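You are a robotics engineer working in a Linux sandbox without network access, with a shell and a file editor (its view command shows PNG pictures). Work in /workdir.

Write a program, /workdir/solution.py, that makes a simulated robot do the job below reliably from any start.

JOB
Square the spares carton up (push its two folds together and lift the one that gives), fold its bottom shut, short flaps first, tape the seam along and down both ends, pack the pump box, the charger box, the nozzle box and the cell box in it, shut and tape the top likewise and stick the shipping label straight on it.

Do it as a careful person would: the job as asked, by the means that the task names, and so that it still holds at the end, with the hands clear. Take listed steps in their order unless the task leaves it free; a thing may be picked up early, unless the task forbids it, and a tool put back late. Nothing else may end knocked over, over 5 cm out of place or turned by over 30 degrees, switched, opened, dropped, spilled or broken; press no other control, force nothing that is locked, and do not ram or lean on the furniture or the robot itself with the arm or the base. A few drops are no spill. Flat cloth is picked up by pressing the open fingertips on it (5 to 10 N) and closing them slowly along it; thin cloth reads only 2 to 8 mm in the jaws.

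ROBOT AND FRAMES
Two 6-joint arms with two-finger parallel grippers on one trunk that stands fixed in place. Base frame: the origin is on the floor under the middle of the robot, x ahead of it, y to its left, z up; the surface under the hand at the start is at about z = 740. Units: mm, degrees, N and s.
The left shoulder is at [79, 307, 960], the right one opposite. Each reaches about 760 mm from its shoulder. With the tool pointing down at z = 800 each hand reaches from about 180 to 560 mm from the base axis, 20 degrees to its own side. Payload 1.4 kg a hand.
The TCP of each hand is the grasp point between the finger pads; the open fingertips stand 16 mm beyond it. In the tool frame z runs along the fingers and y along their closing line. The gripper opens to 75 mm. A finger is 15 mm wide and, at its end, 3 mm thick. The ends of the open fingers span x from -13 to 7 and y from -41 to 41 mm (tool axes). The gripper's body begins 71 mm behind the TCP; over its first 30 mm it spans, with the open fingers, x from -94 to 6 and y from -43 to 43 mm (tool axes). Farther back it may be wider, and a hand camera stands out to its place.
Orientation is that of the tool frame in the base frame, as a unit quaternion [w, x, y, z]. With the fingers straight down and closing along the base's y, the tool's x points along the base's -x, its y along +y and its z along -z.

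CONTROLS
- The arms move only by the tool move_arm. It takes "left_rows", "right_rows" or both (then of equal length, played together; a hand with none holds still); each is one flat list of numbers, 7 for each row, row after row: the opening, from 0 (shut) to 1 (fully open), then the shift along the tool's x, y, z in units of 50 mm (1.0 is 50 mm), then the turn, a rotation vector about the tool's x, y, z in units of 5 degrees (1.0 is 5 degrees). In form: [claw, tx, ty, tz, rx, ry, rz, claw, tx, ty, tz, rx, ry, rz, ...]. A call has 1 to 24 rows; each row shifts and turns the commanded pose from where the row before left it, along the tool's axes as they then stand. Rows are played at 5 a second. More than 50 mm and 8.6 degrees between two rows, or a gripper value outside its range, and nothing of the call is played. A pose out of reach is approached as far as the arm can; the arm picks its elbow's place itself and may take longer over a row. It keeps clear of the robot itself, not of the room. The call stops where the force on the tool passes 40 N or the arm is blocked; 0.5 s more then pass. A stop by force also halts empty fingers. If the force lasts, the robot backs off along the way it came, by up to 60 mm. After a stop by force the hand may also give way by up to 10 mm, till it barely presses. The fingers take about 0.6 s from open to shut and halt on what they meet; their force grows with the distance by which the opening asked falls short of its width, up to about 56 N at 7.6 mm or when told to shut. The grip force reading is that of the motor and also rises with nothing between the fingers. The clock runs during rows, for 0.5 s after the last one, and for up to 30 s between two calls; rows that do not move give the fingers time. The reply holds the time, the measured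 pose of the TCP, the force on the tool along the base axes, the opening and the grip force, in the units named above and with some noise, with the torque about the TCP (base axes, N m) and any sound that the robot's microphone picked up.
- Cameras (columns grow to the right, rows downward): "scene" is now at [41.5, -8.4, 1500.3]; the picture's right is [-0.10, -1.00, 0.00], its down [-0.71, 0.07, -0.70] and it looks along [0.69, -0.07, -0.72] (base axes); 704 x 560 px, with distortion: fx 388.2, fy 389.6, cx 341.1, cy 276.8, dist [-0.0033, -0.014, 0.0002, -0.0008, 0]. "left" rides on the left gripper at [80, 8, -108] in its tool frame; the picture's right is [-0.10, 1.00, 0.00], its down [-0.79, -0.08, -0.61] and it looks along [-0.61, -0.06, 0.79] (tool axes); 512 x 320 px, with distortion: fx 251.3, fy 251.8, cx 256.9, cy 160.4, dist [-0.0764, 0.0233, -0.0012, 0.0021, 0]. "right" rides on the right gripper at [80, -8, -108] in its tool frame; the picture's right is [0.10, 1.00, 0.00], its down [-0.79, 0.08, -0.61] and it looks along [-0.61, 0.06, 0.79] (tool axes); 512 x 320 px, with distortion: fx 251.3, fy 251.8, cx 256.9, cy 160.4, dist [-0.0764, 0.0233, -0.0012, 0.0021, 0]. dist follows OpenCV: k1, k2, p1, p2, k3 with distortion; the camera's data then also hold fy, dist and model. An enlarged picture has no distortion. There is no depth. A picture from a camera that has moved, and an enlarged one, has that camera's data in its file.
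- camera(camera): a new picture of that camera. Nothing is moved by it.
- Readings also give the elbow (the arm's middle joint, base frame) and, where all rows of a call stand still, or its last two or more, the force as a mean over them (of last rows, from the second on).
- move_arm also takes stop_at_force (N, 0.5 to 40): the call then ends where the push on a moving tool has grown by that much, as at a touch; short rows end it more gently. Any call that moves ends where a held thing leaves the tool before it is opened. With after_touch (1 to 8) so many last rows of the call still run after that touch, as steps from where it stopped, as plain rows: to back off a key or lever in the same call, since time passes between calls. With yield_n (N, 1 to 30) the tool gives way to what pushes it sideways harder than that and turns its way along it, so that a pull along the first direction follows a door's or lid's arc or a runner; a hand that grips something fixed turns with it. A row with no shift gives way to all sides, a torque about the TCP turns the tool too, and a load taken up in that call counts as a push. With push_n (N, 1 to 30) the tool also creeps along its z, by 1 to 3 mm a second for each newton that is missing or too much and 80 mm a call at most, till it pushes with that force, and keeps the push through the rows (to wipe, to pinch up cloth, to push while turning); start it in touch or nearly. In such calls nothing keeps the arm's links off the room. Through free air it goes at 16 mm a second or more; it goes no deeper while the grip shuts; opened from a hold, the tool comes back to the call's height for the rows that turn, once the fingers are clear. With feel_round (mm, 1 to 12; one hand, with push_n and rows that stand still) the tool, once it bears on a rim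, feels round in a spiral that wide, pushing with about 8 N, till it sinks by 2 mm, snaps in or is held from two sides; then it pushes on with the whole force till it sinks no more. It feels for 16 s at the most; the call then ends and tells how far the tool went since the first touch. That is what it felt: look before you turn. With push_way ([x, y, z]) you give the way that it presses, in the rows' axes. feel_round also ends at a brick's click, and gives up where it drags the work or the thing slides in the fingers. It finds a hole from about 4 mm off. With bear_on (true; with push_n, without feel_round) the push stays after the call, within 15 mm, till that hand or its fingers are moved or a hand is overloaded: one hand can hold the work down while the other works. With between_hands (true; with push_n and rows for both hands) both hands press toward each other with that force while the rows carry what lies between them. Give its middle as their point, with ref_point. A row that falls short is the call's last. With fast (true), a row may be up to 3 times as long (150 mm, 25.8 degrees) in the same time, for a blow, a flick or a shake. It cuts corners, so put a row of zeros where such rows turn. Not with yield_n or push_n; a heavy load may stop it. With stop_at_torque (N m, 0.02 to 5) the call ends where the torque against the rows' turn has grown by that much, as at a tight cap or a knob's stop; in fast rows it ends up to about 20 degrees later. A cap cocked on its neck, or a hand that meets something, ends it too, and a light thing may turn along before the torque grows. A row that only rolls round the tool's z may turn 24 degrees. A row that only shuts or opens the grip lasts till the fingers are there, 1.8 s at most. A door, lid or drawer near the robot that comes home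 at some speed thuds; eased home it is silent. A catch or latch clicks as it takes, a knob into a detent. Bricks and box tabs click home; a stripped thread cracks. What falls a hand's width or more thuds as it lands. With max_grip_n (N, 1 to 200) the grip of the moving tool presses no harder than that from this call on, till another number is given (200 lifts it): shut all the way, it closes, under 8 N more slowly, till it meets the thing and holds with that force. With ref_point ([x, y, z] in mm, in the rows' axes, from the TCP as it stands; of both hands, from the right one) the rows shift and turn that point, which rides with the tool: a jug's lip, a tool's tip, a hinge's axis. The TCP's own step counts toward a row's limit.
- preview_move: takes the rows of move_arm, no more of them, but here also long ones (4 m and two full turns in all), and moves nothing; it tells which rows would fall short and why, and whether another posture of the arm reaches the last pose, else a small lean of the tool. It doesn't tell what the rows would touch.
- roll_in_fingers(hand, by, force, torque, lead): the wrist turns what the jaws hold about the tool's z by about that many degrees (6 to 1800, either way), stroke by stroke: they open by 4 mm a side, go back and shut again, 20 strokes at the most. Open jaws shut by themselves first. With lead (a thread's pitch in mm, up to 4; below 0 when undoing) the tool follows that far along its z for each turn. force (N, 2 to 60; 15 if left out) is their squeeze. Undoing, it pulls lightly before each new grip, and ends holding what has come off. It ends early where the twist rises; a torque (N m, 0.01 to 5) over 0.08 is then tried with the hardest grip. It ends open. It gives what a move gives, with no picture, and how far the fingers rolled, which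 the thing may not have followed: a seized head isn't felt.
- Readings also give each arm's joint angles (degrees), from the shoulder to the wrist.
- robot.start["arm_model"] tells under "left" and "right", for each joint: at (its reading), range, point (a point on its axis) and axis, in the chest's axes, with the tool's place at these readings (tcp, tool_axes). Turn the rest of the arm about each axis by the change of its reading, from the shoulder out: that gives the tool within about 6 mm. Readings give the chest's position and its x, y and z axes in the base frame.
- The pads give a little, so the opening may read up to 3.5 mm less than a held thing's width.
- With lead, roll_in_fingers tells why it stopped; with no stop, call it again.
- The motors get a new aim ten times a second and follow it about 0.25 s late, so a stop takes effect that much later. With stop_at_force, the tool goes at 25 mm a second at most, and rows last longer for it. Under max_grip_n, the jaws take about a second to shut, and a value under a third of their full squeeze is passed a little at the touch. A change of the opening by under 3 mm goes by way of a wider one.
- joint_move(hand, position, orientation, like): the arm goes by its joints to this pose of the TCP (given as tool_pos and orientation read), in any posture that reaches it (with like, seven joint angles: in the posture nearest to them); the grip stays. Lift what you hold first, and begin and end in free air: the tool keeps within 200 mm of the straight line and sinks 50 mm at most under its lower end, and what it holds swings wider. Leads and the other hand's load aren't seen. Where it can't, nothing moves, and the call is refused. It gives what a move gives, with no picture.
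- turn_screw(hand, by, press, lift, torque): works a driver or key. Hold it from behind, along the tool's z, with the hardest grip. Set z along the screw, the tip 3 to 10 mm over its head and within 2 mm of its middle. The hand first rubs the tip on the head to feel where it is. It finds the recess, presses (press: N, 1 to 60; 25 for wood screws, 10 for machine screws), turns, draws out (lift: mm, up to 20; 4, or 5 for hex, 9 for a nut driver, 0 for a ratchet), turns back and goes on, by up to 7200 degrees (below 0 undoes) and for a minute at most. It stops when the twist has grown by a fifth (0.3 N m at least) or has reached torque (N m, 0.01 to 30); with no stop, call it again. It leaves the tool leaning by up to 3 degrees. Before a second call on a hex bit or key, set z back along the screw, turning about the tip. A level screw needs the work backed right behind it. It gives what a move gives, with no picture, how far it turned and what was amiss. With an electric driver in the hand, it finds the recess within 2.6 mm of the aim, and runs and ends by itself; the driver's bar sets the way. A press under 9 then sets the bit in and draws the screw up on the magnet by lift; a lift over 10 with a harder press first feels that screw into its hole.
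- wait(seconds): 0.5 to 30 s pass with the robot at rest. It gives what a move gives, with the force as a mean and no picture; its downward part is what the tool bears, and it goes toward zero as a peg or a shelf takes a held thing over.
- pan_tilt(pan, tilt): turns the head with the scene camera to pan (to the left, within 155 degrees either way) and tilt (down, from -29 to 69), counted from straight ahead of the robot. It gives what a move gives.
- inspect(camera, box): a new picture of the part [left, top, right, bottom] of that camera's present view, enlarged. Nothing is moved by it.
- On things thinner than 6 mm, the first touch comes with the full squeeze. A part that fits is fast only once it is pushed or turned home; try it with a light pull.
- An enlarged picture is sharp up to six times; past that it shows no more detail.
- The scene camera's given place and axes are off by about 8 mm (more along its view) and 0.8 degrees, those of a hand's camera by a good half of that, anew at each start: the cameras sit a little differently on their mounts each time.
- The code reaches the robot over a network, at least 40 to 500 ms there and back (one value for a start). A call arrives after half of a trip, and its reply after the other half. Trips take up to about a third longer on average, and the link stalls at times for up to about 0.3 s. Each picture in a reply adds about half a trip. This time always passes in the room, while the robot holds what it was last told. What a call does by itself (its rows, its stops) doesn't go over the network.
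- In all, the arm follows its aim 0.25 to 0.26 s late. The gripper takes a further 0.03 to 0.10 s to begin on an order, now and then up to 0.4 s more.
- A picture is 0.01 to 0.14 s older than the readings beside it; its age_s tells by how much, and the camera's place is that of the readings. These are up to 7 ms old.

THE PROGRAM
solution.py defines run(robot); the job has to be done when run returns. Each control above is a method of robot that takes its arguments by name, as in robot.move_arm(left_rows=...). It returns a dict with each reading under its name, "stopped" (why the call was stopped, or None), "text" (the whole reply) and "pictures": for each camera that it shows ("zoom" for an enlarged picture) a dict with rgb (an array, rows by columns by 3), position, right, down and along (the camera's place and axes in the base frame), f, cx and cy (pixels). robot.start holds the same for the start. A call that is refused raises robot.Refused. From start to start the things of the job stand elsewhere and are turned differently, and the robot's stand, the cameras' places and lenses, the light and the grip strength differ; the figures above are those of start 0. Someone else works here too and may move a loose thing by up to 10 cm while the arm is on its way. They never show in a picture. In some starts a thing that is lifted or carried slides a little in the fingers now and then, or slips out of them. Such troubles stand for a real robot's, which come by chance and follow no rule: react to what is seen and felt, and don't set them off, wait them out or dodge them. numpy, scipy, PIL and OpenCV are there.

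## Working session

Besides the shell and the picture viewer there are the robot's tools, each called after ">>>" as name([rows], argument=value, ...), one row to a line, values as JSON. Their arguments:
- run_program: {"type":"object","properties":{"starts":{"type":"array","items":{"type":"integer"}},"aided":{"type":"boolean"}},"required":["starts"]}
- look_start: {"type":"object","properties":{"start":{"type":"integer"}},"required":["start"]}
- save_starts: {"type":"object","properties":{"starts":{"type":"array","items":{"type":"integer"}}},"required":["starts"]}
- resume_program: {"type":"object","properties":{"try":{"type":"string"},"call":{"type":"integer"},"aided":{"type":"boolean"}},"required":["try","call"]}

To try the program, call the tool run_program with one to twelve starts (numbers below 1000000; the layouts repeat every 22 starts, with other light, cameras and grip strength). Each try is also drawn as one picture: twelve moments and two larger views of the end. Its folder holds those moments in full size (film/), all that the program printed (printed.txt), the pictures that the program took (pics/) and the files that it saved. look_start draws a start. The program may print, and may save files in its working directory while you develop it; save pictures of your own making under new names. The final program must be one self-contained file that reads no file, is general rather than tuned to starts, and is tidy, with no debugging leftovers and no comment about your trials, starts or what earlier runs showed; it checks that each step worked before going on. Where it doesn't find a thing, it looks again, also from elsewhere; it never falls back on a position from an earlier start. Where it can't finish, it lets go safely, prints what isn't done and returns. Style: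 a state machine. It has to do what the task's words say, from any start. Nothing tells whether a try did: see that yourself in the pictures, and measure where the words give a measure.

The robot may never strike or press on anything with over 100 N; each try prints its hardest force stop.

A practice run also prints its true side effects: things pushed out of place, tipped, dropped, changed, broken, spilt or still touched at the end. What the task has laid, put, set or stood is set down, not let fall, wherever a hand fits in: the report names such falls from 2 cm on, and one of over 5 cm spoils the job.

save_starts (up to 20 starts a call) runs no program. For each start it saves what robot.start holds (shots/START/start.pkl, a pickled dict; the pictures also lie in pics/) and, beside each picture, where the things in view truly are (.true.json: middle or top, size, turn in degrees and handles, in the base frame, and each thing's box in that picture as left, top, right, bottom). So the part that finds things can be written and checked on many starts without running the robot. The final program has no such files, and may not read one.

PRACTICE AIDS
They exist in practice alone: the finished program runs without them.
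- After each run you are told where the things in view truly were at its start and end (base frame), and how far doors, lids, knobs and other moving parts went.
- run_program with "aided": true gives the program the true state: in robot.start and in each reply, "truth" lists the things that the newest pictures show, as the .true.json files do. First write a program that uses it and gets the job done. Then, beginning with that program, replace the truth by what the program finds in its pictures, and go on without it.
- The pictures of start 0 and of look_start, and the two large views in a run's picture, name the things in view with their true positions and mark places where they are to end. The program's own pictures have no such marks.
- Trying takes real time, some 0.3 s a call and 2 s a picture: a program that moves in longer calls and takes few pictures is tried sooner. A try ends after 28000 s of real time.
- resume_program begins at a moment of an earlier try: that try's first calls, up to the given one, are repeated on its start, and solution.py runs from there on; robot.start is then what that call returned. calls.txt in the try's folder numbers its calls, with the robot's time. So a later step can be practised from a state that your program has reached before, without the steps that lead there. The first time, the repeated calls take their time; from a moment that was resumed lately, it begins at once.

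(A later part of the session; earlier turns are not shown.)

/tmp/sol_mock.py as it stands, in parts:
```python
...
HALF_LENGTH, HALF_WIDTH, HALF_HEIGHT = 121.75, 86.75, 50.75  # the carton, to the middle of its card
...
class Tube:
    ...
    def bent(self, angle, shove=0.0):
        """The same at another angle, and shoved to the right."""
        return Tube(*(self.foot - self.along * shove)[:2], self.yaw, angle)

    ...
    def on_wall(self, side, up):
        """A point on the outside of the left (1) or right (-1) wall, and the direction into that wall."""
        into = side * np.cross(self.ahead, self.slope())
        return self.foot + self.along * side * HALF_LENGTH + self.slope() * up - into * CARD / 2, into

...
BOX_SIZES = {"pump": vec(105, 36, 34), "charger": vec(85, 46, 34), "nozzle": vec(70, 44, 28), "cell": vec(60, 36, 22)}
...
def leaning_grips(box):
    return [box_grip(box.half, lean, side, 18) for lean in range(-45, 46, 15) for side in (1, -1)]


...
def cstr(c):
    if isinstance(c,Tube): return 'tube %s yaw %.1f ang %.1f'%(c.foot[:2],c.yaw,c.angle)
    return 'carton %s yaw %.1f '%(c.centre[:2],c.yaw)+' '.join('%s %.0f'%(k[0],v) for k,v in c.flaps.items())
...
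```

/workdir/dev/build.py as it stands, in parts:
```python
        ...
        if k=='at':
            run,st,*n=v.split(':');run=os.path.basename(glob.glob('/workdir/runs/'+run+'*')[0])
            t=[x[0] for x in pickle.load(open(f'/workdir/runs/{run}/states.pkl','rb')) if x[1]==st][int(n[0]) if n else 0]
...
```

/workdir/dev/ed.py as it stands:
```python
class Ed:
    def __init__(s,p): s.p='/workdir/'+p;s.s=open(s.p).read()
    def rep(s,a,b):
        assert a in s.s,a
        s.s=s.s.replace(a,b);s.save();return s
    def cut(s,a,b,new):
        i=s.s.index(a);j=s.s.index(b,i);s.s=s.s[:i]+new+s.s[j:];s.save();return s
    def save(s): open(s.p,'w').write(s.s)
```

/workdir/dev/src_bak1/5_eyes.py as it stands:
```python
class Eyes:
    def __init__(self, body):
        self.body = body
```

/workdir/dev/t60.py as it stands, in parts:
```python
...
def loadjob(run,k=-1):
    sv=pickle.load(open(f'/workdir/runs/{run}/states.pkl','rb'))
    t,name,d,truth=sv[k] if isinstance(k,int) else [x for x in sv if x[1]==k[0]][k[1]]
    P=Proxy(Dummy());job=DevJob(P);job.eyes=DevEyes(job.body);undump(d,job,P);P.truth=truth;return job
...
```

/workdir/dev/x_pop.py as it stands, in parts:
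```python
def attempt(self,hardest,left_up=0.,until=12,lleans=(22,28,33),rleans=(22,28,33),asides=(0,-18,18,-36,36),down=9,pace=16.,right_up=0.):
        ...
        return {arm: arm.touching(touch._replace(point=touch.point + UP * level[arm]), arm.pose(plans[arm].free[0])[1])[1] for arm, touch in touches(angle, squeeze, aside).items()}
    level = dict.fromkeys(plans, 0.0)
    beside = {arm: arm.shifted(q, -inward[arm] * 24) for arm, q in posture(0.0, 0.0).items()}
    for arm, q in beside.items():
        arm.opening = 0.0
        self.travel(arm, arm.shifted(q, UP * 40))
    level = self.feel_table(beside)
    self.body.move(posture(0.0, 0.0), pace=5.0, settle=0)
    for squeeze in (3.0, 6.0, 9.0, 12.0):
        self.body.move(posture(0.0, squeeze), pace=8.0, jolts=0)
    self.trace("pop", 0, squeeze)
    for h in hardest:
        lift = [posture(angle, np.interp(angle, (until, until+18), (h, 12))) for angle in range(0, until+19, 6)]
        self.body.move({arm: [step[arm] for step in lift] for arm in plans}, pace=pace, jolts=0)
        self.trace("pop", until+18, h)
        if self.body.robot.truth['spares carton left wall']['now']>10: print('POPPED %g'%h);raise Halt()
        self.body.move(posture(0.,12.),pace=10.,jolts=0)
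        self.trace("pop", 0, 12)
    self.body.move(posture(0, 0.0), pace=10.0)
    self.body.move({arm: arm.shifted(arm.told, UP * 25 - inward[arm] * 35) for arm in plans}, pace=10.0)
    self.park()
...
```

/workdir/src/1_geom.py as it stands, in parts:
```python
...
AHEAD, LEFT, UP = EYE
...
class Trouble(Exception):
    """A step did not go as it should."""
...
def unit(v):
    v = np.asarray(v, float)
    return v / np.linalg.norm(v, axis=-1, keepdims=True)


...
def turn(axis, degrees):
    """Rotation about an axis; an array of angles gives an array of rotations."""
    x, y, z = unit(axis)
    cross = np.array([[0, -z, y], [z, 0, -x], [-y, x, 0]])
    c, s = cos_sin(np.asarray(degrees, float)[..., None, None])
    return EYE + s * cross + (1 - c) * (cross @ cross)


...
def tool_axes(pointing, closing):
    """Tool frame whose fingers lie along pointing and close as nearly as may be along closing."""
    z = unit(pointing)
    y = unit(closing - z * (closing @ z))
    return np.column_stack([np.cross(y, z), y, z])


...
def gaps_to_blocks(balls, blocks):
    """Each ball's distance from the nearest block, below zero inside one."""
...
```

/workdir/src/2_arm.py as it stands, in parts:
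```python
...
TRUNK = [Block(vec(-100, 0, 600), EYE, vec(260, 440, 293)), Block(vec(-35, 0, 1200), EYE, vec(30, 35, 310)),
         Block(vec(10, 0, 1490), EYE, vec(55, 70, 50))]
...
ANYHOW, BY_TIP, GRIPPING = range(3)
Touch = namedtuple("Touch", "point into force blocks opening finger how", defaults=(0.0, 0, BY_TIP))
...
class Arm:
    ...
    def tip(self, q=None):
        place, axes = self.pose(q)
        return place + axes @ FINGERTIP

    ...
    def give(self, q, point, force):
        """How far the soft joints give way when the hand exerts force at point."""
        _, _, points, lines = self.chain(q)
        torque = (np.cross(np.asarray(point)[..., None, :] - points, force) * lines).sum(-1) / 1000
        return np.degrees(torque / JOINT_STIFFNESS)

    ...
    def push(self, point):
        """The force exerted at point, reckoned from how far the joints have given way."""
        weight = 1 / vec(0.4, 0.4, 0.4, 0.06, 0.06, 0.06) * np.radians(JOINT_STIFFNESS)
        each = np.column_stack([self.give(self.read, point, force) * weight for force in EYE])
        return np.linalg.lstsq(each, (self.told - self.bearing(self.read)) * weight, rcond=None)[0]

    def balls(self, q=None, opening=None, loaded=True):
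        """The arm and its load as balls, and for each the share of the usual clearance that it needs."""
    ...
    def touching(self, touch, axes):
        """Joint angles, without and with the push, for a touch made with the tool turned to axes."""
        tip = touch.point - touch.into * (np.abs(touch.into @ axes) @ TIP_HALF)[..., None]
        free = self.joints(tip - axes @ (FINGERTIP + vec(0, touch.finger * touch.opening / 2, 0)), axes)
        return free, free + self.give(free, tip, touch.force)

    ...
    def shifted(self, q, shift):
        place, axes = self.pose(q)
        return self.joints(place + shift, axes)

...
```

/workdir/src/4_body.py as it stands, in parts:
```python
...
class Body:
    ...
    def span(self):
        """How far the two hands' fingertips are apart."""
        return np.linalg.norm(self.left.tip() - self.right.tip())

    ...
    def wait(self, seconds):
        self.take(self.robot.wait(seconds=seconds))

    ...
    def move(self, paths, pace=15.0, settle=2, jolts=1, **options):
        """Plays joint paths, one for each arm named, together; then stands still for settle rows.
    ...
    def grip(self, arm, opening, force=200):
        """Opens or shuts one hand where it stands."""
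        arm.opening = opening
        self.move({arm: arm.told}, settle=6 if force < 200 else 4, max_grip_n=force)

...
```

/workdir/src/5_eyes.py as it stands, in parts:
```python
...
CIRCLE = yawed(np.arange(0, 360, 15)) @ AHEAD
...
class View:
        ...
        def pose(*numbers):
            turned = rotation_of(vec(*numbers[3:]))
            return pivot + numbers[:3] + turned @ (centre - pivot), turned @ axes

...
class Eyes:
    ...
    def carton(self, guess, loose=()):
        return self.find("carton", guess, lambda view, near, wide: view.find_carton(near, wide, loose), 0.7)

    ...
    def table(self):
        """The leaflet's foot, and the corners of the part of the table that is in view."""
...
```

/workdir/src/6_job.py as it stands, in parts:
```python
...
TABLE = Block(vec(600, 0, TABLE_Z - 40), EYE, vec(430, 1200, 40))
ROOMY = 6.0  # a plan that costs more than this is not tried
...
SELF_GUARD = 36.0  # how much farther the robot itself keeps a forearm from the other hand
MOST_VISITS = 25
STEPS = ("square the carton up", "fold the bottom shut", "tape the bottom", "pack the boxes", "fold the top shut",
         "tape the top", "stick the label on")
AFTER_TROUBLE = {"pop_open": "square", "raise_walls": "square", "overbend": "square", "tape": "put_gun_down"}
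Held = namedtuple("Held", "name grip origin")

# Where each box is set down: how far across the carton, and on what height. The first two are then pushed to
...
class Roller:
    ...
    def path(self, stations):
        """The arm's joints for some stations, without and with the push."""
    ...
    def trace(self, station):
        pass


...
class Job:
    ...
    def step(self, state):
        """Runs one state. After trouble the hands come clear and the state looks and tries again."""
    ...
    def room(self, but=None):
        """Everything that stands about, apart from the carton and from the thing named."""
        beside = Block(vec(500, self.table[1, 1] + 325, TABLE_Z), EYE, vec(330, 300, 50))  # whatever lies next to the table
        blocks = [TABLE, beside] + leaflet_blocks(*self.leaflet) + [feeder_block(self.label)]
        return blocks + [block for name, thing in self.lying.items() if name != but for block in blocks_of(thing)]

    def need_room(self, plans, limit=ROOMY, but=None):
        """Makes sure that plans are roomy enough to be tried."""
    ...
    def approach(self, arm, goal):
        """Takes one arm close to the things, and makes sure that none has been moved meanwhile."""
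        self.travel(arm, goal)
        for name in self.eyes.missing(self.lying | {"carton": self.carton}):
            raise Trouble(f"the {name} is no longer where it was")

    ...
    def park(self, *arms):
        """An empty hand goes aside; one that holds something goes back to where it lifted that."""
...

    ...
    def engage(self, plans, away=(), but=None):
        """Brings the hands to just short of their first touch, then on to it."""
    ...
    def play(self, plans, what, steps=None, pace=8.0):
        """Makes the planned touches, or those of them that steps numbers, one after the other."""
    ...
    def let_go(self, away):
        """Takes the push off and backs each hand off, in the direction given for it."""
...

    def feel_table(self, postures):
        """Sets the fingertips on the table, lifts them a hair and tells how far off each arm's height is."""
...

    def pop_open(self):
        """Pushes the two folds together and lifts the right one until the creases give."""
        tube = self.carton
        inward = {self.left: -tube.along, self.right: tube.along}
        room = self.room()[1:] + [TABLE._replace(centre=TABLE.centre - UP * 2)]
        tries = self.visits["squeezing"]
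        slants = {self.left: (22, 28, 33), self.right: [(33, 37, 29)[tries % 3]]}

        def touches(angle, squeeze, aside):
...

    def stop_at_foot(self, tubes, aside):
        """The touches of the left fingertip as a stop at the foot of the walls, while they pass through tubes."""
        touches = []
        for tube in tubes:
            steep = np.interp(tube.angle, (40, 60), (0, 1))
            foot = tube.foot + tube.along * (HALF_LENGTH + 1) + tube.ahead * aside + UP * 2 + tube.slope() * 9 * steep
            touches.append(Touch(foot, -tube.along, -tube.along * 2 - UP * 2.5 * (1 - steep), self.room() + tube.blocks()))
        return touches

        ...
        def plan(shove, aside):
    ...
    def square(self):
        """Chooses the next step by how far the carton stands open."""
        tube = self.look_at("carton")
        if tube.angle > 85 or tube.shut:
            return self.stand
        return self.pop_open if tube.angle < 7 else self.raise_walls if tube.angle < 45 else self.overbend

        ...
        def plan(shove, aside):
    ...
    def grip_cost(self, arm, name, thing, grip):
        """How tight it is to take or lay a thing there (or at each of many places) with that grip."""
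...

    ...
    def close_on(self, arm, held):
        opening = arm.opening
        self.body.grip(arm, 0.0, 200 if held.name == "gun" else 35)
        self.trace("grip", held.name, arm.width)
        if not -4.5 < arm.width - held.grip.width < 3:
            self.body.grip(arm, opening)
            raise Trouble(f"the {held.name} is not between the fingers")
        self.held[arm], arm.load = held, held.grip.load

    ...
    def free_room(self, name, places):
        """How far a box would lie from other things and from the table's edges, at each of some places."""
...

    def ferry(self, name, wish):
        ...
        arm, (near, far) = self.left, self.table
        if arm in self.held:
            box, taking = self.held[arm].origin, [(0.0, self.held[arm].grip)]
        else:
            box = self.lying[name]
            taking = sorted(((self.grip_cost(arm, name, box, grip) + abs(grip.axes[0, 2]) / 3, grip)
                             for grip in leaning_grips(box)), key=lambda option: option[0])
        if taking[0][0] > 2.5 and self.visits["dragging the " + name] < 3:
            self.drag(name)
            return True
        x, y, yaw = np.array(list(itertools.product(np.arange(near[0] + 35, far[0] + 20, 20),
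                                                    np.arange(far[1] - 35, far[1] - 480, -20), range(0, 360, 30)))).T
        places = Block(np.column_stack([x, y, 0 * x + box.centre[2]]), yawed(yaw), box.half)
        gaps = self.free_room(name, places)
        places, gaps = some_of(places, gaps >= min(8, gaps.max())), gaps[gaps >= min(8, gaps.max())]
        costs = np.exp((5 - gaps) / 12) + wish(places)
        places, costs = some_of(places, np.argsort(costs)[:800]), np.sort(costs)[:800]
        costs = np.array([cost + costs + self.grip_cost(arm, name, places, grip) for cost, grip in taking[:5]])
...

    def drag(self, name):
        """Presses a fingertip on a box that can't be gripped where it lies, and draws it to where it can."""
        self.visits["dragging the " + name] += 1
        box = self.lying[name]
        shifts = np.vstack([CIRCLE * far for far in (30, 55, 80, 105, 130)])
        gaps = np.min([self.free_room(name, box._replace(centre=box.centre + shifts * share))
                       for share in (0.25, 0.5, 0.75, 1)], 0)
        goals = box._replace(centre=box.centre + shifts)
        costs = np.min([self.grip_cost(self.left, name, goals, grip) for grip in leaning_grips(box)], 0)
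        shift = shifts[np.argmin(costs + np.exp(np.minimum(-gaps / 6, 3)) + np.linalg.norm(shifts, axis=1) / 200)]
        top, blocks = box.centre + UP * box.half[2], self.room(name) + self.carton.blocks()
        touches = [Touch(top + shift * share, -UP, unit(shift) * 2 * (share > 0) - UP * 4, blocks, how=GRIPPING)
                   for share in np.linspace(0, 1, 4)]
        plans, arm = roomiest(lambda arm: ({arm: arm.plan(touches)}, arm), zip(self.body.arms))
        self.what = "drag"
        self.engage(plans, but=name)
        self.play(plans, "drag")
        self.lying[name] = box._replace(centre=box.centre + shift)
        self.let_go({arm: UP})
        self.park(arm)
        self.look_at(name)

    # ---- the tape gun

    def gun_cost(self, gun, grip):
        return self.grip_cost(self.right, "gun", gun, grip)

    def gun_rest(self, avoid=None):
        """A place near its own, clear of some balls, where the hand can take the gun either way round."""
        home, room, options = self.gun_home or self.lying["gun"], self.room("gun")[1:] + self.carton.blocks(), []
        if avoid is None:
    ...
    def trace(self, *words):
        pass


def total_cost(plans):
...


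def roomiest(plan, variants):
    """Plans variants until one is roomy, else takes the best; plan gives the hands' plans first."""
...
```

```bash
cd /workdir; export OMP_NUM_THREADS=1 OPENBLAS_NUM_THREADS=1; cat > dev/t75.py <<'E'
exec(open('/workdir/dev/t60.py').read().split("\nif __name__")[0])
import builtins,glob,re;pr=builtins.print
class Stop(Exception): pass
for run,k in (('085_start1',0),('085_start4',3),('085_start4',4),('085_start100',0),('085_start6',0),('085_start102',0)):
    job=loadjob(run,('pop_open',k))
    def note(w,plans):
        for a,p in plans.items():
            q=p.free[0];place,ax=a.pose(q);b,need=a.balls(q,0);z=b[:,2]-b[:,3]-740;loc=(b[:,:3]-place)@ax
            far=loc[:,2]<-15;i=np.where(far)[0][z[far].argmin()]
            g=gaps_to_blocks(b,TRUNK);gb=gaps_to_blocks(b,job.room()[1:])
            pr(run,a.name,'%.2f'%p.cost,'q',q,'x',ax[:,0].round(2).tolist(),'low %.1f'%z[i],loc[i],'trunk %.0f'%g.min(),g.argmin()-len(b),'things %.0f'%gb.min(),loc[gb.argmin()])
        raise Stop
    job.note=note
    try: job.pop_open()
    except Stop: pass
E
python3 dev/t75.py; grep -h "table -\?[0-9]" runs/085*/log.txt | cut -c1-70 | paste - - | head -14;  grep -h "plan pop" runs/085*/log.txt | cut -c1-70 | paste - - | head -16
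```

```text
085_start1 left 0.70 q [ 33.   30.3 150.7 -44.   88.2  37.2] x [-0.8, -0.16, -0.57] low 12.9 [  6.   13.5 -18. ] trunk 23 -63 things 19 [-45.6  14.3 -20.5]
085_start1 right 2.19 q [-23.4  57.9  76.7  58.3  57.7 -41.3] x [-0.97, -0.2, -0.17] low 18.7 [  6.  -13.5 -18. ] trunk 178 -63 things 15 [-44. -38. -91.]
085_start4 left 4.05 q [ 38.2  41.5 108.2  17.8  74.   51.7] x [-0.98, -0.19, 0.09] low 22.8 [-45.6  14.3 -20.5] trunk 57 -63 things 4 [6.  7.3 2. ]
085_start4 right 5.51 q [-42.6  55.8  85.8  53.5  40.  -76.3] x [-0.75, -0.14, -0.64] low 5.8 [  82.   -8. -116.] trunk 171 -63 things 4 [-54.5 -16.6 -28. ]
085_start4 left 1.18 q [ 35.1  29.  144.3 -31.6  83.   38.6] x [-0.9, -0.13, -0.42] low 15.5 [  6.   13.5 -18. ] trunk 18 -63 things 14 [ -4.  38. -68.]
085_start4 right 3.00 q [-34.9  47.4 100.4  41.   44.9 -58.9] x [-0.86, -0.12, -0.5] low 12.7 [  6.  -13.5 -18. ] trunk 124 -63 things 13 [-84. -38. -68.]
085_start100 left 0.17 q [17.3 54.6 80.  27.  70.9 19. ] x [-0.97, 0.04, -0.26] low 22.5 [  6.   13.5 -18. ] trunk 221 -63 things 27 [-44.  38. -68.]
085_start100 right 0.68 q [-26.2  50.9  93.5  24.6  43.3 -30.8] x [-0.87, 0.04, -0.5] low 12.7 [  6.  -13.5 -18. ] trunk 186 -63 things 18 [-72.2 -21.3 -43. ]
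085_start6 left 0.25 q [24.7 59.8 69.5 30.4 75.8 21.6] x [-0.96, 0.06, -0.26] low 22.5 [  6.   13.5 -18. ] trunk 221 -63 things 20 [ -4.  38. -68.]
085_start6 right 5.36 q [-28.2  63.5  62.7  56.4  59.3 -25.9] x [-0.98, 0.06, -0.17] low 20.6 [  6.  -13.5 -18. ] trunk 203 -63 things -2 [ -4. -38. -68.]
085_start102 left 7.70 q [30.9 49.1 90.2 18.9 74.9 32.4] x [-0.98, -0.01, -0.17] low 23.5 [  6.   13.5 -18. ] trunk 156 -63 things -4 [  6.   13.5 -18. ]
085_start102 right 2.18 q [-34.5  52.   86.5  40.5  54.1 -41.4] x [-0.91, -0.01, -0.42] low 17.5 [  6.  -13.5 -18. ] trunk 168 -63 things 24 [-72.2 -21.3 -43. ]
== calibrate_on_table 156	    table 0.7 3.8 l[ 0.9 -1.6 -4. ] r[ 1.1  0.5 -3.5] [475.0, -250.0, 
== calibrate_on_table 202	    table -2.3 0.4 l[ 2.9 -4.1 -7.4] r[-0.   0.6 -2.5] [366.0, -72.0, 
    table -2.4 0.9 l[ 2.6 -3.5 -6.4] r[ 0.   0.7 -2.7] [365.0, -69.0, 	    table -2.2 -0.5 l[ 2.6 -3.7 -6.9] r[-0.3  0.2 -2.1] [363.0, -66.0,
    table -2.7 -0.1 l[ 2.7 -3.6 -6.4] r[-0.   0.4 -2.5] [363.0, -62.0,	    table -2.1 0.5 l[ 3.  -3.9 -6.7] r[-0.1  0.7 -2.5] [363.0, -59.0, 
    table -2.7 -0.7 l[ 2.  -3.1 -5.9] r[-0.2  0.2 -2. ] [362.0, -55.0,	    table -2.6 -0.1 l[ 2.3 -3.  -6.1] r[-0.3  0.3 -2.2] [362.0, -52.0,
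    table -2.3 0.4 l[ 2.4 -2.7 -6.1] r[-0.2  0.2 -2.2] [363.0, -49.0, 	    table -2.6 -0.6 l[ 2.3 -2.7 -6. ] r[-0.1  0.2 -2. ] [362.0, -46.0,
== calibrate_on_table 169	    table -0.2 2.3 l[ 0.7 -1.2 -3.3] r[ 1.6  1.  -4. ] [497.0, -66.0, 
== calibrate_on_table 179	    table -0.8 1.8 l[ 0.4 -1.2 -3. ] r[ 0.6  0.6 -3.1] [475.0, -150.0,
== calibrate_on_table 192	    table 0.1 1.1 l[ 2.3 -2.4 -6. ] r[ 0.6  0.5 -2.9] [475.0, -150.0, 
    table -0.4 1.3 l[ 2.5 -2.3 -5.8] r[ 1.   0.7 -3.3] [476.0, -145.0,	== calibrate_on_table 165
    table 1.0 2.1 l[ 0.6 -1.6 -3.6] r[ 1.4  0.4 -3.5] [475.0, -200.0, 	== calibrate_on_table 199
    table 0.6 1.6 l[ 0.7 -1.7 -4. ] r[ 1.   0.5 -3.3] [475.0, -200.0, 	== calibrate_on_table 194
    table -0.1 2.5 l[ 0.2 -1.5 -3.7] r[ 0.8  1.1 -3.4] [346.0, -161.0,	    table 0.6 3.0 l[-0.  -1.4 -3.5] r[ 1.   1.4 -3.9] [346.0, -156.0, 
    table -1.6 1.4 l[ 2.3 -4.1 -7.2] r[ 0.8  1.2 -3.8] [329.0, -99.0, 	    table -1.2 -0.1 l[ 1.1 -3.1 -5.6] r[ 0.1  1.  -3.1] [326.0, -74.0,
  plan pop l 1.65 (-57,56)-(-57,56) r 3.72 (45,39)-(45,39)	  plan pop l 0.44 (-40,46)-(-40,46) r 2.12 (86,55)-(86,55)
  plan pop l 0.42 (-41,46)-(-41,46) r 2.20 (82,50)-(82,50)	  plan pop l 0.40 (-41,46)-(-41,46) r 1.61 (101,60)-(101,60)
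  plan pop l 0.40 (-41,46)-(-41,46) r 1.68 (93,56)-(93,56)	  plan pop l 0.40 (-41,46)-(-41,46) r 1.77 (88,51)-(88,51)
  plan pop l 0.35 (-45,49)-(-45,49) r 1.30 (101,60)-(101,60)	  plan pop l 0.40 (-41,46)-(-41,46) r 1.39 (101,56)-(101,56)
  plan pop l 0.40 (-41,46)-(-41,46) r 1.43 (94,52)-(94,52)	  plan pop l 0.40 (-41,46)-(-41,46) r 1.02 (100,60)-(100,60)
  plan pop l 0.17 (-59,63)-(-59,63) r 0.35 (50,46)-(50,46)	  plan pop l 2.56 (-89,67)-(-89,67) r 2.42 (45,39)-(45,39)
  plan pop l 0.15 (-74,55)-(-74,55) r 2.22 (52,46)-(52,46)	  plan pop l 7.49 (-66,65)-(-66,65) r 2.23 (57,49)-(57,49)
  plan pop l 0.30 (-34,49)-(-34,49) r 2.23 (57,49)-(57,49)	  plan pop l 0.30 (-34,49)-(-34,49) r 2.28 (57,43)-(57,43)
  plan pop l 0.45 (-67,54)-(-67,54) r 3.16 (45,39)-(45,39)	  plan pop l 0.26 (-68,54)-(-68,54) r 3.02 (51,46)-(51,46)
  plan pop l 3.66 (-79,67)-(-79,67) r 19.60 (58,43)-(58,43)	  plan pop l 3.66 (-79,67)-(-79,67) r 3.94 (55,39)-(55,39)
  plan pop l 1.91 (-57,54)-(-57,54) r 8.65 (60,37)-(60,37)	  plan pop l 4.05 (-91,67)-(-91,67) r 5.51 (60,37)-(60,37)
  plan pop l 0.85 (-48,49)-(-48,49) r 2.88 (60,52)-(60,52)	  plan pop l 0.87 (-62,54)-(-62,54) r 1.85 (88,56)-(88,56)
  plan pop l 0.77 (-41,49)-(-41,49) r 1.94 (82,51)-(82,51)	  plan pop l 0.95 (-61,54)-(-61,54) r 1.76 (96,60)-(96,60)
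  plan pop l 0.47 (-59,52)-(-59,52) r 2.58 (77,55)-(77,55)	  plan pop l 0.96 (-36,43)-(-36,43) r 3.51 (61,43)-(61,43)
  plan pop l 0.31 (-81,67)-(-81,67) r 10.12 (78,56)-(78,56)	  plan pop l 0.22 (-70,65)-(-70,65) r 1.24 (44,43)-(44,43)
  plan pop l 0.23 (-70,65)-(-70,65) r 1.27 (49,40)-(49,40)	
```

```bash
cd /workdir; sed -i 's/for squeeze in (3.0, 6.0, 9.0, 12.0):/for squeeze in (3.0, 6.0, 9.0):/; s/(h, 12)))/(h, min(h,12))))/; s/posture(0.,12.)/posture(0.,9.)/' dev/x_pop.py; python3 dev/build.py at=085_start1:pop_open:0 STATE=exp x=x_pop.py VERBOSE=pop RECOVER=0 "VARS=[dict(hardest=(9,12,15,18,21),right_up=1.5,rleans=(26,29),asides=(68,))]"; ls runs | grep 085_start1
```

```text
resume 085_start102 call 191 330.9 330.9
085_start1
085_start100
085_start101
085_start102
085_start103
```

```bash
cd /workdir; sed -i "s#glob.glob('/workdir/runs/'+run+'\*')\[0\]#sorted(glob.glob('/workdir/runs/'+run+'*'),key=len)[0]#" dev/build.py; python3 dev/build.py at=085_start1:pop_open:0 STATE=exp x=x_pop.py VERBOSE=pop RECOVER=0 "VARS=[dict(hardest=(9,12,15,18,21),right_up=1.5,rleans=(26,29),asides=(68,))]"
```

```text
resume 085_start1 call 184 335.1 335.1
```

>>> resume_program(try="085_start1", call=184, aided=true)

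```text
start 1: the program ran to its end; ended at 412 s after 28 calls; force stops 0; side effects: none; picture: runs/086_start1/film.png
truly, at the start (base frame, mm): spares carton middle [366.0, -72.0, 742.0], turned -78.0 degrees; pump box middle [389.0, 134.0, 757.0], turned 94.0 degrees; spares carton inside top [322.0, -82.0, 828.0], turned -78.0 degrees; charger box middle [487.0, 114.0, 757.0], turned -169.0 degrees; nozzle box middle [482.0, 202.0, 754.0], turned 139.0 degrees; cell box middle [303.0, 222.0, 751.0], turned 156.0 degrees; shipping label middle [683.0, 115.0, 815.0], turned -83.0 degrees; spares carton left wall middle [358.0, -38.0, 749.0], turned to 2.0 degrees (shut 90.0, open 0.0); spares carton left bottom flap middle [271.0, -57.0, 749.0], turned to 0.0 degrees (shut 90.0, open 0.0); spares carton front bottom flap middle [274.0, -92.0, 742.0], turned to 0.0 degrees (shut 90.0, open 0.0); spares carton left top flap middle [446.0, -19.0, 749.0], turned to 0.0 degrees (shut 90.0, open 0.0); spares carton front top flap middle [458.0, -53.0, 742.0], turned to 0.0 degrees (shut 90.0, open 0.0); spares carton back wall middle [402.0, -238.0, 752.0], turned to 178.0 degrees (shut 90.0, open 0.0); spares carton back bottom flap middle [310.0, -258.0, 752.0], turned to 0.0 degrees (shut 90.0, open 0.0); spares carton back top flap middle [494.0, -219.0, 752.0], turned to 0.0 degrees (shut 90.0, open 0.0); folded teal t-shirt middle [307.0, 446.0, 769.0], turned -89.0 degrees
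truly, at the end (base frame, mm): spares carton middle [346.0, -33.0, 742.0], turned -77.0 degrees; pump box middle [382.0, 153.0, 757.0], turned 96.0 degrees; spares carton inside top [303.0, -43.0, 828.0], turned -77.0 degrees; charger box middle [487.0, 131.0, 757.0], turned 173.0 degrees; nozzle box middle [482.0, 202.0, 754.0], turned 139.0 degrees; cell box middle [303.0, 222.0, 751.0], turned 156.0 degrees; shipping label middle [683.0, 115.0, 815.0], turned -83.0 degrees; folded teal t-shirt middle [307.0, 446.0, 769.0], turned -89.0 degrees; folded teal t-shirt middle [315.0, 437.0, 749.0], turned -91.0 degrees
truly, parts that move: spares carton left wall turns from 90 (shut) to 0 (open) degrees: 2 at the start, 2 to 2 on the way, 2 at the end; spares carton left bottom flap turns from 90 (shut) to 0 (open) degrees: 0 at the start, 0 to 0 on the way, 0 at the end; spares carton front bottom flap turns from 90 (shut) to 0 (open) degrees: 0 at the start, 0 to 0 on the way, 0 at the end; spares carton left top flap turns from 90 (shut) to 0 (open) degrees: 0 at the start, 0 to 0.3 on the way, 0.3 at the end; spares carton front top flap turns from 90 (shut) to 0 (open) degrees: 0 at the start, 0 to 0 on the way, 0 at the end; spares carton back wall turns from 90 (shut) to 0 (open) degrees: 178 at the start, 178 to 178 on the way, 178 at the end; spares carton back bottom flap turns from 90 (shut) to 0 (open) degrees: 0 at the start, 0 to 0 on the way, 0 at the end; spares carton back top flap turns from 90 (shut) to 0 (open) degrees: 0 at the start, 0 to 0 on the way, 0 at the end
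337 Var {'hardest': (9, 12, 15, 18, 21), 'right_up': 1.5, 'rleans': 
412 HALT
```

```bash
cd /workdir; cut -c1-200 runs/086_start1/log.txt
```

```text
resume 335.1 337.9 pop_open
== exp 337
Var {'hardest': (9, 12, 15, 18, 21), 'right_up': 1.5, 'rleans': 
  see tube [370.3 -76.2] yaw 11.5 ang 0.5 err [ 4 -4 -1 -2]
  plan pop 68 l 80.78 (-33,39)-(-33,39) r 1.66 (73,60)-(73,60)
    pop 0 9.0 l tip[403.2  25.1 760.9] F[ 1.4 -2.1 -2.4] lag 3/0/1 r tip[ 472.2 -305.3  751.6] F[-0.4  1.   0.5] lag 6/1/1 [347.0, -35.0, 742.0] y-76 t0 
    pop 30 9 l tip[402.4  26.2 759.3] F[ 1.5 -1.9 -2.3] lag 2/0/0 r tip[ 467.  -285.3  828.6] F[-0.  -0.5  1.2] lag 5/0/1 [346.0, -34.0, 742.0] y-76 t0 
    pop 0 12 l tip[403.   25.8 759.7] F[ 1.4 -1.9 -2. ] lag 2/0/0 r tip[ 470.8 -299.6  755.8] F[ 0.   0.4 -0.4] lag 2/0/0 [346.0, -34.0, 742.0] y-76 t0 
    pop 30 12 l tip[397.2  17.2 760.1] F[ 0.8 -1.1 -1.5] lag 1/0/0 r tip[ 458.  -269.6  832.9] F[-0.1 -0.8  1.1] lag 4/1/1 [346.0, -34.0, 742.0] y-76 t0 
    pop 0 12 l tip[401.7  25.9 757. ] F[ 0.5 -0.5 -0.4] lag 2/0/0 r tip[ 471.  -299.2  755.4] F[ 0.   0.1 -0.3] lag 2/0/0 [346.0, -34.0, 742.0] y-76 t0 
    pop 30 15 l tip[396.6  16.2 759.9] F[ 0.9 -0.8 -1.1] lag 2/0/0 r tip[ 460.3 -269.7  833.9] F[ 0.2 -0.4  0.5] lag 2/1/0 [346.0, -34.0, 742.0] y-76 t0 
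    pop 0 12 l tip[402.7  25.  758.8] F[ 0.4 -0.6 -0.8] lag 1/0/0 r tip[ 469.7 -297.7  755. ] F[-0.4 -0.3  0.3] lag 3/0/1 [346.0, -34.0, 743.0] y-76 t0 
    pop 30 18 l tip[397.5  18.4 758.8] F[ 0.6 -1.  -1. ] lag 1/0/0 r tip[ 460.  -269.8  832.8] F[-0.2 -0.6  1.1] lag 3/0/1 [346.0, -34.0, 742.0] y-76 t0 
    pop 0 12 l tip[400.5  25.3 756.8] F[ 0.3 -0.6 -0.2] lag 2/1/0 r tip[ 470.  -298.9  755.4] F[ 0.1 -0.  -0.4] lag 2/0/0 [346.0, -34.0, 742.0] y-76 t0 
    pop 30 21 l tip[396.1  17.3 759.7] F[ 1.  -1.5 -1.8] lag 2/0/0 r tip[ 458.9 -267.4  832.7] F[-0.2 -1.   1.6] lag 4/0/1 [346.0, -33.0, 742.0] y-77 t0 
    pop 0 12 l tip[400.2  25.3 756.8] F[ 0.5 -0.6 -0.7] lag 3/0/0 r tip[ 469.  -297.2  755.4] F[-0.  -0.3  0. ] lag 3/0/1 [346.0, -33.0, 742.0] y-77 t0 
HALT
```

```bash
cd /workdir; grep -h -A8 "pop [3-6][0-9] l tip" runs/085*/log.txt | grep "pop [3-6][0-9] l tip\|see tube" | cut -c1-30,150-200 | uniq | grep -A1 "lw=" | head -40; grep -n "def find_tube" -A22 src/5_eyes.py
```

```text
    pop 42 l tip[ 462.9 -139.79 t8 lw=44.9
  see tube [ 462.6 -258.9] yaw
--
    pop 48 l tip[497.   48.6 7 lw=54.1
  see tube [494.5 -68.4] yaw -
    pop 48 l tip[448.9 -28.3 76 lw=50.3
  see tube [ 468.6 -145.5] yaw
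--
    pop 42 l tip[433.7 -32.  7lw=41.4
  see tube [ 468.  -145.8] yaw
--
    pop 42 l tip[457.9 -84.4 77 lw=46.9
  see tube [ 459.7 -203.4] yaw
    pop 42 l tip[442.8 -84.2 76 lw=45.7
  see tube [ 459.4 -202.5] yaw
--
    pop 42 l tip[312.2  44.3 74 lw=45.9
  see tube [325.9 -75.6] yaw 6
--
    pop 36 l tip[312.8  39.9 7 lw=34
  see tube [327.3 -78. ] yaw 6
--
    pop 42 l tip[320.4  16.7 7lw=44.2
    pop 42 l tip[407.  -49.  7t8 lw=43.5
  see tube [ 472.7 -157. ] yaw
--
    pop 42 l tip[498.2  -6.2 77 lw=46
  see tube [ 510.3 -121.7] yaw
307:    def find_tube(self, guess, wide):
308-        guess = guess or Tube(*WHOLE_TABLE.mean(0)[:2], 0, 0)
309-        return self.find_sheets(lambda x, y, yaw, angle: Tube(x, y, yaw, max(angle, 0), guess.shut),
310-                                [(*pose, guess.angle) for pose in poses_near(*guess.foot[:2], guess.yaw, wide)],
311-                                (6, 6, 2, 5), [(3, range(0, 130, 4))])
312-
313-    def find_carton(self, guess, wide, loose):
314-        """The flaps named in loose are measured, from any angle once folded; the others are taken as guessed."""
315-        def build(x, y, yaw, skew, *flaps):
316-            flaps = {side: min(angle, guess.flaps[side] + 10) for side, angle in zip(loose, flaps)}
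317-            return Carton(x, y, yaw, guess.stilts, guess.flaps | flaps, np.clip(skew, -12, 12))
318-
319-        packed = (np.max([self.coloured(name) for name in BOX_SIZES] + [self.white()], 0) > 0).astype(np.uint8)
320-        packed *= self.outline([guess.top + CIRCLE * 70 * (1, 1, 0)])
321-        self.clear *= 1 - cv2.dilate(cv2.erode(packed, np.ones((3, 3))), np.ones((21, 21)))
322-        rest = guess.skew, *(guess.flaps[side] for side in loose)
323-        return self.find_sheets(build, [(*pose, *rest) for pose in poses_near(*guess.centre[:2], guess.yaw, wide)],
324-                                (5, 5, 2, 2) + (6,) * len(loose),
325-                                [(k, range(-9, 100, 3)) for k, side in enumerate(loose, 4) if guess.flaps[side] > 25])
326-
327-    def find_stuck_label(self, carton):
328-        paper = self.filled(self.white()) * self.clear * self.outline([carton.top + CIRCLE * 160])
329-        paper = np.where(self.outline(carton.sheets()), paper, np.minimum(paper, 0))
```

```bash
cd /workdir; export OMP_NUM_THREADS=1 OPENBLAS_NUM_THREADS=1; cat > /tmp/e.py <<'E'
import sys;sys.path.insert(0,'/workdir/dev')
from ed import Ed
e=Ed('src/6_job.py')
e.cut("    def pop_open(self):","    def stop_at_foot(",'''    def at_the_folds(self, tube, aside, angle, squeeze, room=()):
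        """The touches that push the folds together while the right one is lifted to angle."""
        fold = tube.foot + tube.along * (HALF_LENGTH - 1) + tube.ahead * aside - UP
        lifted = tube.bent(angle).on_wall(-1, 168)[0] + tube.ahead * aside + UP * RIGHT_UP
        line = unit(fold - lifted)
        hold = -tube.along * squeeze * (line @ tube.along) - UP * np.clip(squeeze * 0.6 - 1, 0, 9)
        return {self.left: Touch(fold, -tube.along, hold, room, how=ANYHOW),
                self.right: Touch(lifted, tube.along, line * squeeze, room, how=ANYHOW)}

    def plan_squeeze(self, tube, aside, but=None):
        room = self.room(but)[1:] + [TABLE._replace(centre=TABLE.centre - UP * 2)]
        first, last = (self.at_the_folds(tube, aside, *numbers, room) for numbers in ((0, 22), (60, 3)))
        plans = {}
        for arm, slants in ((self.left, (22, 28, 33)), (self.right, RIGHT_SLANTS)):
            way = first[arm].into
            choices = [tool_axes(turn(tube.along, -forward) @ (way * math.tan(math.radians(slant)) - UP), way * sign)
                       for slant, forward, sign in itertools.product(slants, range(-10, 41, 5), (1, -1))]
            run_up = first[arm]._replace(point=first[arm].point - way * 24)
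            plans[arm] = arm.plan([run_up, first[arm], last[arm]], np.array(choices), swivel=0)
        return plans

    def pop_open(self):
        """Pushes the two folds together and lifts the right one until the creases give."""
        tube, body = self.carton, self.body
        shoves = (0, 30, 60, 90) if self.visits["dragging the carton"] < 2 else (0,)
        shove, aside = min(itertools.product(shoves, ASIDES), key=lambda option: option[0] / 80 + total_cost(
            self.plan_squeeze(tube.bent(0, option[0]), option[1], "gun")))
        if shove:
            self.drag("carton", tube.foot - tube.along * 40 + UP * 9, -tube.along * shove, 5.0)
            return self.square
        plans = self.plan_squeeze(tube, aside)
        self.note("pop %d" % aside, plans)
        self.need_room(plans, 2 * ROOMY)
        inward, level = {arm: plan.touches[0].into for arm, plan in plans.items()}, dict.fromkeys(plans, 0.0)

        def posture(angle, squeeze):
            return {arm: arm.touching(touch._replace(point=touch.point + UP * level[arm]), arm.pose(plans[arm].free[0])[1])[1]
                    for arm, touch in self.at_the_folds(tube, aside, angle, squeeze).items()}

        def go_through(angles, squeezes, pace):
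            steps = [posture(*numbers) for numbers in zip(angles, squeezes)]
            body.move({arm: [step[arm] for step in steps] for arm in plans}, pace=pace, jolts=0)
            self.trace("pop", angles[-1], max(squeezes), body.span())
            return body.span()

        beside = {arm: arm.shifted(q, -inward[arm] * 24) for arm, q in posture(0.0, 0.0).items()}
        for arm, q in beside.items():
            arm.opening = 0.0
            self.approach(arm, arm.shifted(q, UP * 40))
        level = self.feel_table(beside)
        self.lost.update(BOX_SIZES)
        body.move(posture(0.0, 0.0), pace=5.0, settle=0)
        flat = go_through((0, 0, 0), (3, 6, 9), 6.0)
        if flat < 2 * (HALF_LENGTH + HALF_WIDTH) - 30:
            raise Trouble("a finger has slipped off its fold")
        for hardest in HARDEST:
            angles = range(0, 31, 6)
            if go_through(angles, np.interp(angles, (12, 30), (hardest, 11)), 16.0) < flat - 6:
                break
            go_through((15, 0), (9, 9), 12.0)
        else:
            go_through((0,), (0,), 10.0)
            raise Trouble("the creases do not give")
        for angle, squeeze in ((36, 11.0), (42, 10.0), (48, 9.0), (54, 8.0), (60, 3.0)):
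            if self.right.push(self.right.tip()) @ unit(self.left.tip() - self.right.tip()) < 0.6 * squeeze:
                break
            go_through((angle,), (squeeze,), 10.0)
        go_through((min(60, angle + 9),), (3,), 12.0)
        body.wait(4)
        go_through((20,), (0,), 10.0)
        self.carton = tube.bent(20)
        body.move({arm: arm.shifted(arm.told, UP * 25 - inward[arm] * 35) for arm in plans}, pace=10.0)
        self.park()
        return self.square

''')
e.rep("tube.angle < 7 else","tube.angle < 5 else")
e.cut("    def drag(self, name):","    # ---- the tape gun",'''    def drag_box(self, name):
        """Draws a box that can't be gripped where it lies to where it can; pressed behind its middle, it won't tip."""
        box = self.lying[name]
        shifts = np.vstack([CIRCLE * far for far in (30, 55, 80, 105, 130)])
        gaps = np.min([self.free_room(name, box._replace(centre=box.centre + shifts * share))
                       for share in (0.25, 0.5, 0.75, 1)], 0)
        goals = box._replace(centre=box.centre + shifts)
        costs = np.min([self.grip_cost(self.left, name, goals, grip) for grip in leaning_grips(box)], 0)
        shift = shifts[np.argmin(costs + np.exp(np.minimum(-gaps / 6, 3)) + np.linalg.norm(shifts, axis=1) / 200)]
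        behind = box.axes[:, 1] * (unit(shift) @ box.axes[:, 1]) * box.half[1] / 2
        self.drag(name, box.centre + UP * box.half[2] - behind, shift, 3.5)

    def drag(self, name, point, shift, force):
        """Presses a fingertip on a point of a thing and draws it over the table."""
        self.visits["dragging the " + name] += 1
        blocks = self.room(name) + self.carton.blocks()
        touches = [Touch(point + shift * share, -UP, (unit(shift) * 0.55 * (share > 0) - UP) * force, blocks, how=GRIPPING)
                   for share in np.linspace(0, 1, 4)]
        plans, arm = roomiest(lambda arm: ({arm: arm.plan(touches)}, arm), zip(self.body.arms))
        self.what = "drag"
        self.engage(plans, but=name)
        self.lost.add(name)
        self.play(plans, "drag")
        self.let_go({arm: UP})
        self.park(arm)

''')
e.rep("            self.drag(name)\n","            self.drag_box(name)\n")
e.rep("""            self.body.grip(arm, opening)
            raise Trouble""","""            self.body.grip(arm, opening)
            self.lost.update({held.name} & set(self.lying))
            raise Trouble""")
e.rep("MOST_VISITS = 25\n","MOST_VISITS = 25\nASIDES = (68, -68)\nRIGHT_UP = 2.5\nRIGHT_SLANTS = (26, 29)\nHARDEST = (16, 21, 26)\n")
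E
python3 /tmp/e.py; python3 dev/build.py;  cat > dev/t75.py <<'E'
exec(open('/workdir/dev/t60.py').read().split("\nif __name__")[0])
import builtins,glob,re,time;pr=builtins.print
for run in sorted(glob.glob('/workdir/runs/085*')):
    run=run.split('/')[-1];job=loadjob(run,('pop_open',0));t0=time.time()
    pr(run,cstr(job.carton))
    for aside in (68,-68,0):
        pr('   ',aside,*['%5.1f/%4.1f/%4.1f '%(min(99,p[job.left].cost),min(99,p[job.right].cost),min(99,job.plan_squeeze(job.carton.bent(0,s),aside)[job.right].cost)) for s in (0,30,60,90) for p in [job.plan_squeeze(job.carton.bent(0,s),aside,'gun')]])
pr(time.time()-t0)
E
python3 dev/t75.py
```

```text
085_start0 tube [ 469.1 -252.3] yaw 0.2 ang 0.0
    68   0.8/ 2.8/24.0    1.1/99.0/99.0    2.0/99.0/99.0    3.0/99.0/99.0 
    -68   2.5/ 3.0/ 3.0    1.1/ 3.1/ 3.1    1.2/ 3.5/ 3.8    1.4/14.1/14.1 
    0   1.9/ 3.0/ 3.1    1.2/ 3.1/ 4.5    1.0/99.0/99.0    1.0/99.0/99.0 
085_start1 tube [370.2 -76.1] yaw 11.4 ang 0.5
    68  79.3/ 1.6/ 1.7    3.6/ 2.0/ 4.5    1.9/ 2.5/ 7.5    1.2/ 2.9/99.0 
    -68   2.4/ 2.0/ 2.0    2.6/ 2.6/ 2.8    2.6/ 2.9/ 2.9    2.5/ 3.0/ 3.4 
    0   0.7/ 1.7/ 1.8    1.0/ 2.3/ 2.8    1.2/ 2.9/ 3.0    1.4/ 3.0/ 3.9 
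085_start100 tube [500.1 -63.3] yaw -2.3 ang 0.0
    68   0.4/ 0.2/14.1    0.2/ 0.3/99.0    0.2/ 0.6/99.0    0.2/ 1.1/99.0 
    -68  47.2/ 0.2/ 0.2    0.8/ 0.5/ 0.9    0.2/ 1.0/ 1.8    0.2/ 1.6/ 2.4 
    0   0.2/ 0.2/ 0.3    0.2/ 0.4/ 0.9    0.1/ 0.9/ 2.5    0.1/ 1.4/16.8 
085_start101 tube [ 469.3 -147.7] yaw 0.2 ang 0.4
    68   0.4/ 1.3/20.0    0.3/ 1.7/99.0    0.3/ 2.1/99.0    0.3/ 2.5/99.0 
    -68   1.0/ 1.9/ 2.1    0.6/ 2.5/ 2.7    0.6/ 2.9/ 3.4    0.8/ 3.0/ 6.3 
    0   2.7/ 1.6/ 2.1    1.2/ 2.1/ 3.5    0.7/ 2.6/ 5.9    0.5/ 2.9/28.5 
085_start102 tube [ 473.4 -144. ] yaw 0.7 ang 0.0
    68   0.5/ 1.3/26.7    0.4/ 1.7/99.0    0.3/ 2.1/99.0    0.3/ 2.5/99.0 
    -68   1.1/ 1.9/ 2.1    0.6/ 2.5/ 2.7    0.6/ 2.9/ 3.5    0.7/ 3.0/ 8.5 
    0  99.0/ 1.6/ 2.0    1.2/ 2.1/ 3.9    0.7/ 2.5/ 6.0    0.5/ 2.9/39.5 
085_start103 tube [ 466.9 -198.2] yaw 0.4 ang 0.0
    68   0.2/ 2.1/30.6    0.3/ 2.4/99.0    0.4/ 2.9/99.0    0.5/99.0/99.0 
    -68   1.5/ 2.9/ 2.9    1.7/ 3.0/ 3.1    1.7/ 3.0/ 3.5    1.1/ 3.1/ 8.0 
    0   0.7/ 2.5/ 2.8    0.8/ 2.9/ 4.5    0.9/ 3.0/ 7.4    0.9/ 3.1/39.4 
085_start3 tube [ 460.6 -202.9] yaw -0.4 ang 0.4
    68   0.3/ 2.1/23.5    0.3/ 2.5/99.0    0.4/ 2.9/99.0    0.5/99.0/99.0 
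    -68   1.4/ 2.9/ 2.9    1.6/ 2.9/ 3.1    1.7/ 3.0/ 3.3    1.1/ 3.0/ 6.6 
    0   0.5/ 2.5/ 2.8    0.7/ 2.9/ 4.2    0.9/ 3.0/ 6.6    0.8/ 3.1/28.6 
085_start4 tube [ 342.9 -160.6] yaw 10.1 ang 0.0
    68  99.0/ 2.9/99.0    2.7/ 3.0/99.0    2.1/ 3.0/99.0    1.8/ 3.2/99.0 
    -68   8.1/ 3.0/ 5.6    4.5/ 3.0/24.7    3.4/ 3.1/99.0    3.1/ 3.5/38.4 
    0   3.7/ 2.9/ 7.6    3.1/ 3.0/26.3    2.9/ 3.0/41.0    2.1/ 3.2/36.1 
085_start5 tube [ 472.6 -153.5] yaw 12.5 ang 0.0
    68   1.6/99.0/99.0    0.8/99.0/99.0    0.9/99.0/99.0    1.0/99.0/99.0 
    -68   1.6/ 3.0/ 3.0    1.7/ 3.0/ 3.0    1.8/ 3.2/ 3.2    1.9/13.9/13.9 
    0   2.5/ 2.8/ 2.8    1.8/ 3.1/ 3.2    1.3/99.0/99.0    1.5/99.0/99.0 
085_start6 tube [ 513.4 -127.3] yaw -3.7 ang 0.0
    68   1.2/ 0.5/99.0    0.4/ 0.9/99.0    0.3/ 1.4/99.0    0.4/ 1.7/99.0 
    -68   1.2/ 0.9/ 2.4    0.7/ 1.4/11.8    0.4/ 2.0/45.6    0.2/ 2.5/99.0 
    0   0.2/ 0.7/ 4.0    0.2/ 1.2/27.0    0.2/ 1.7/99.0    0.2/ 2.1/99.0 
0.4467453956604004
```

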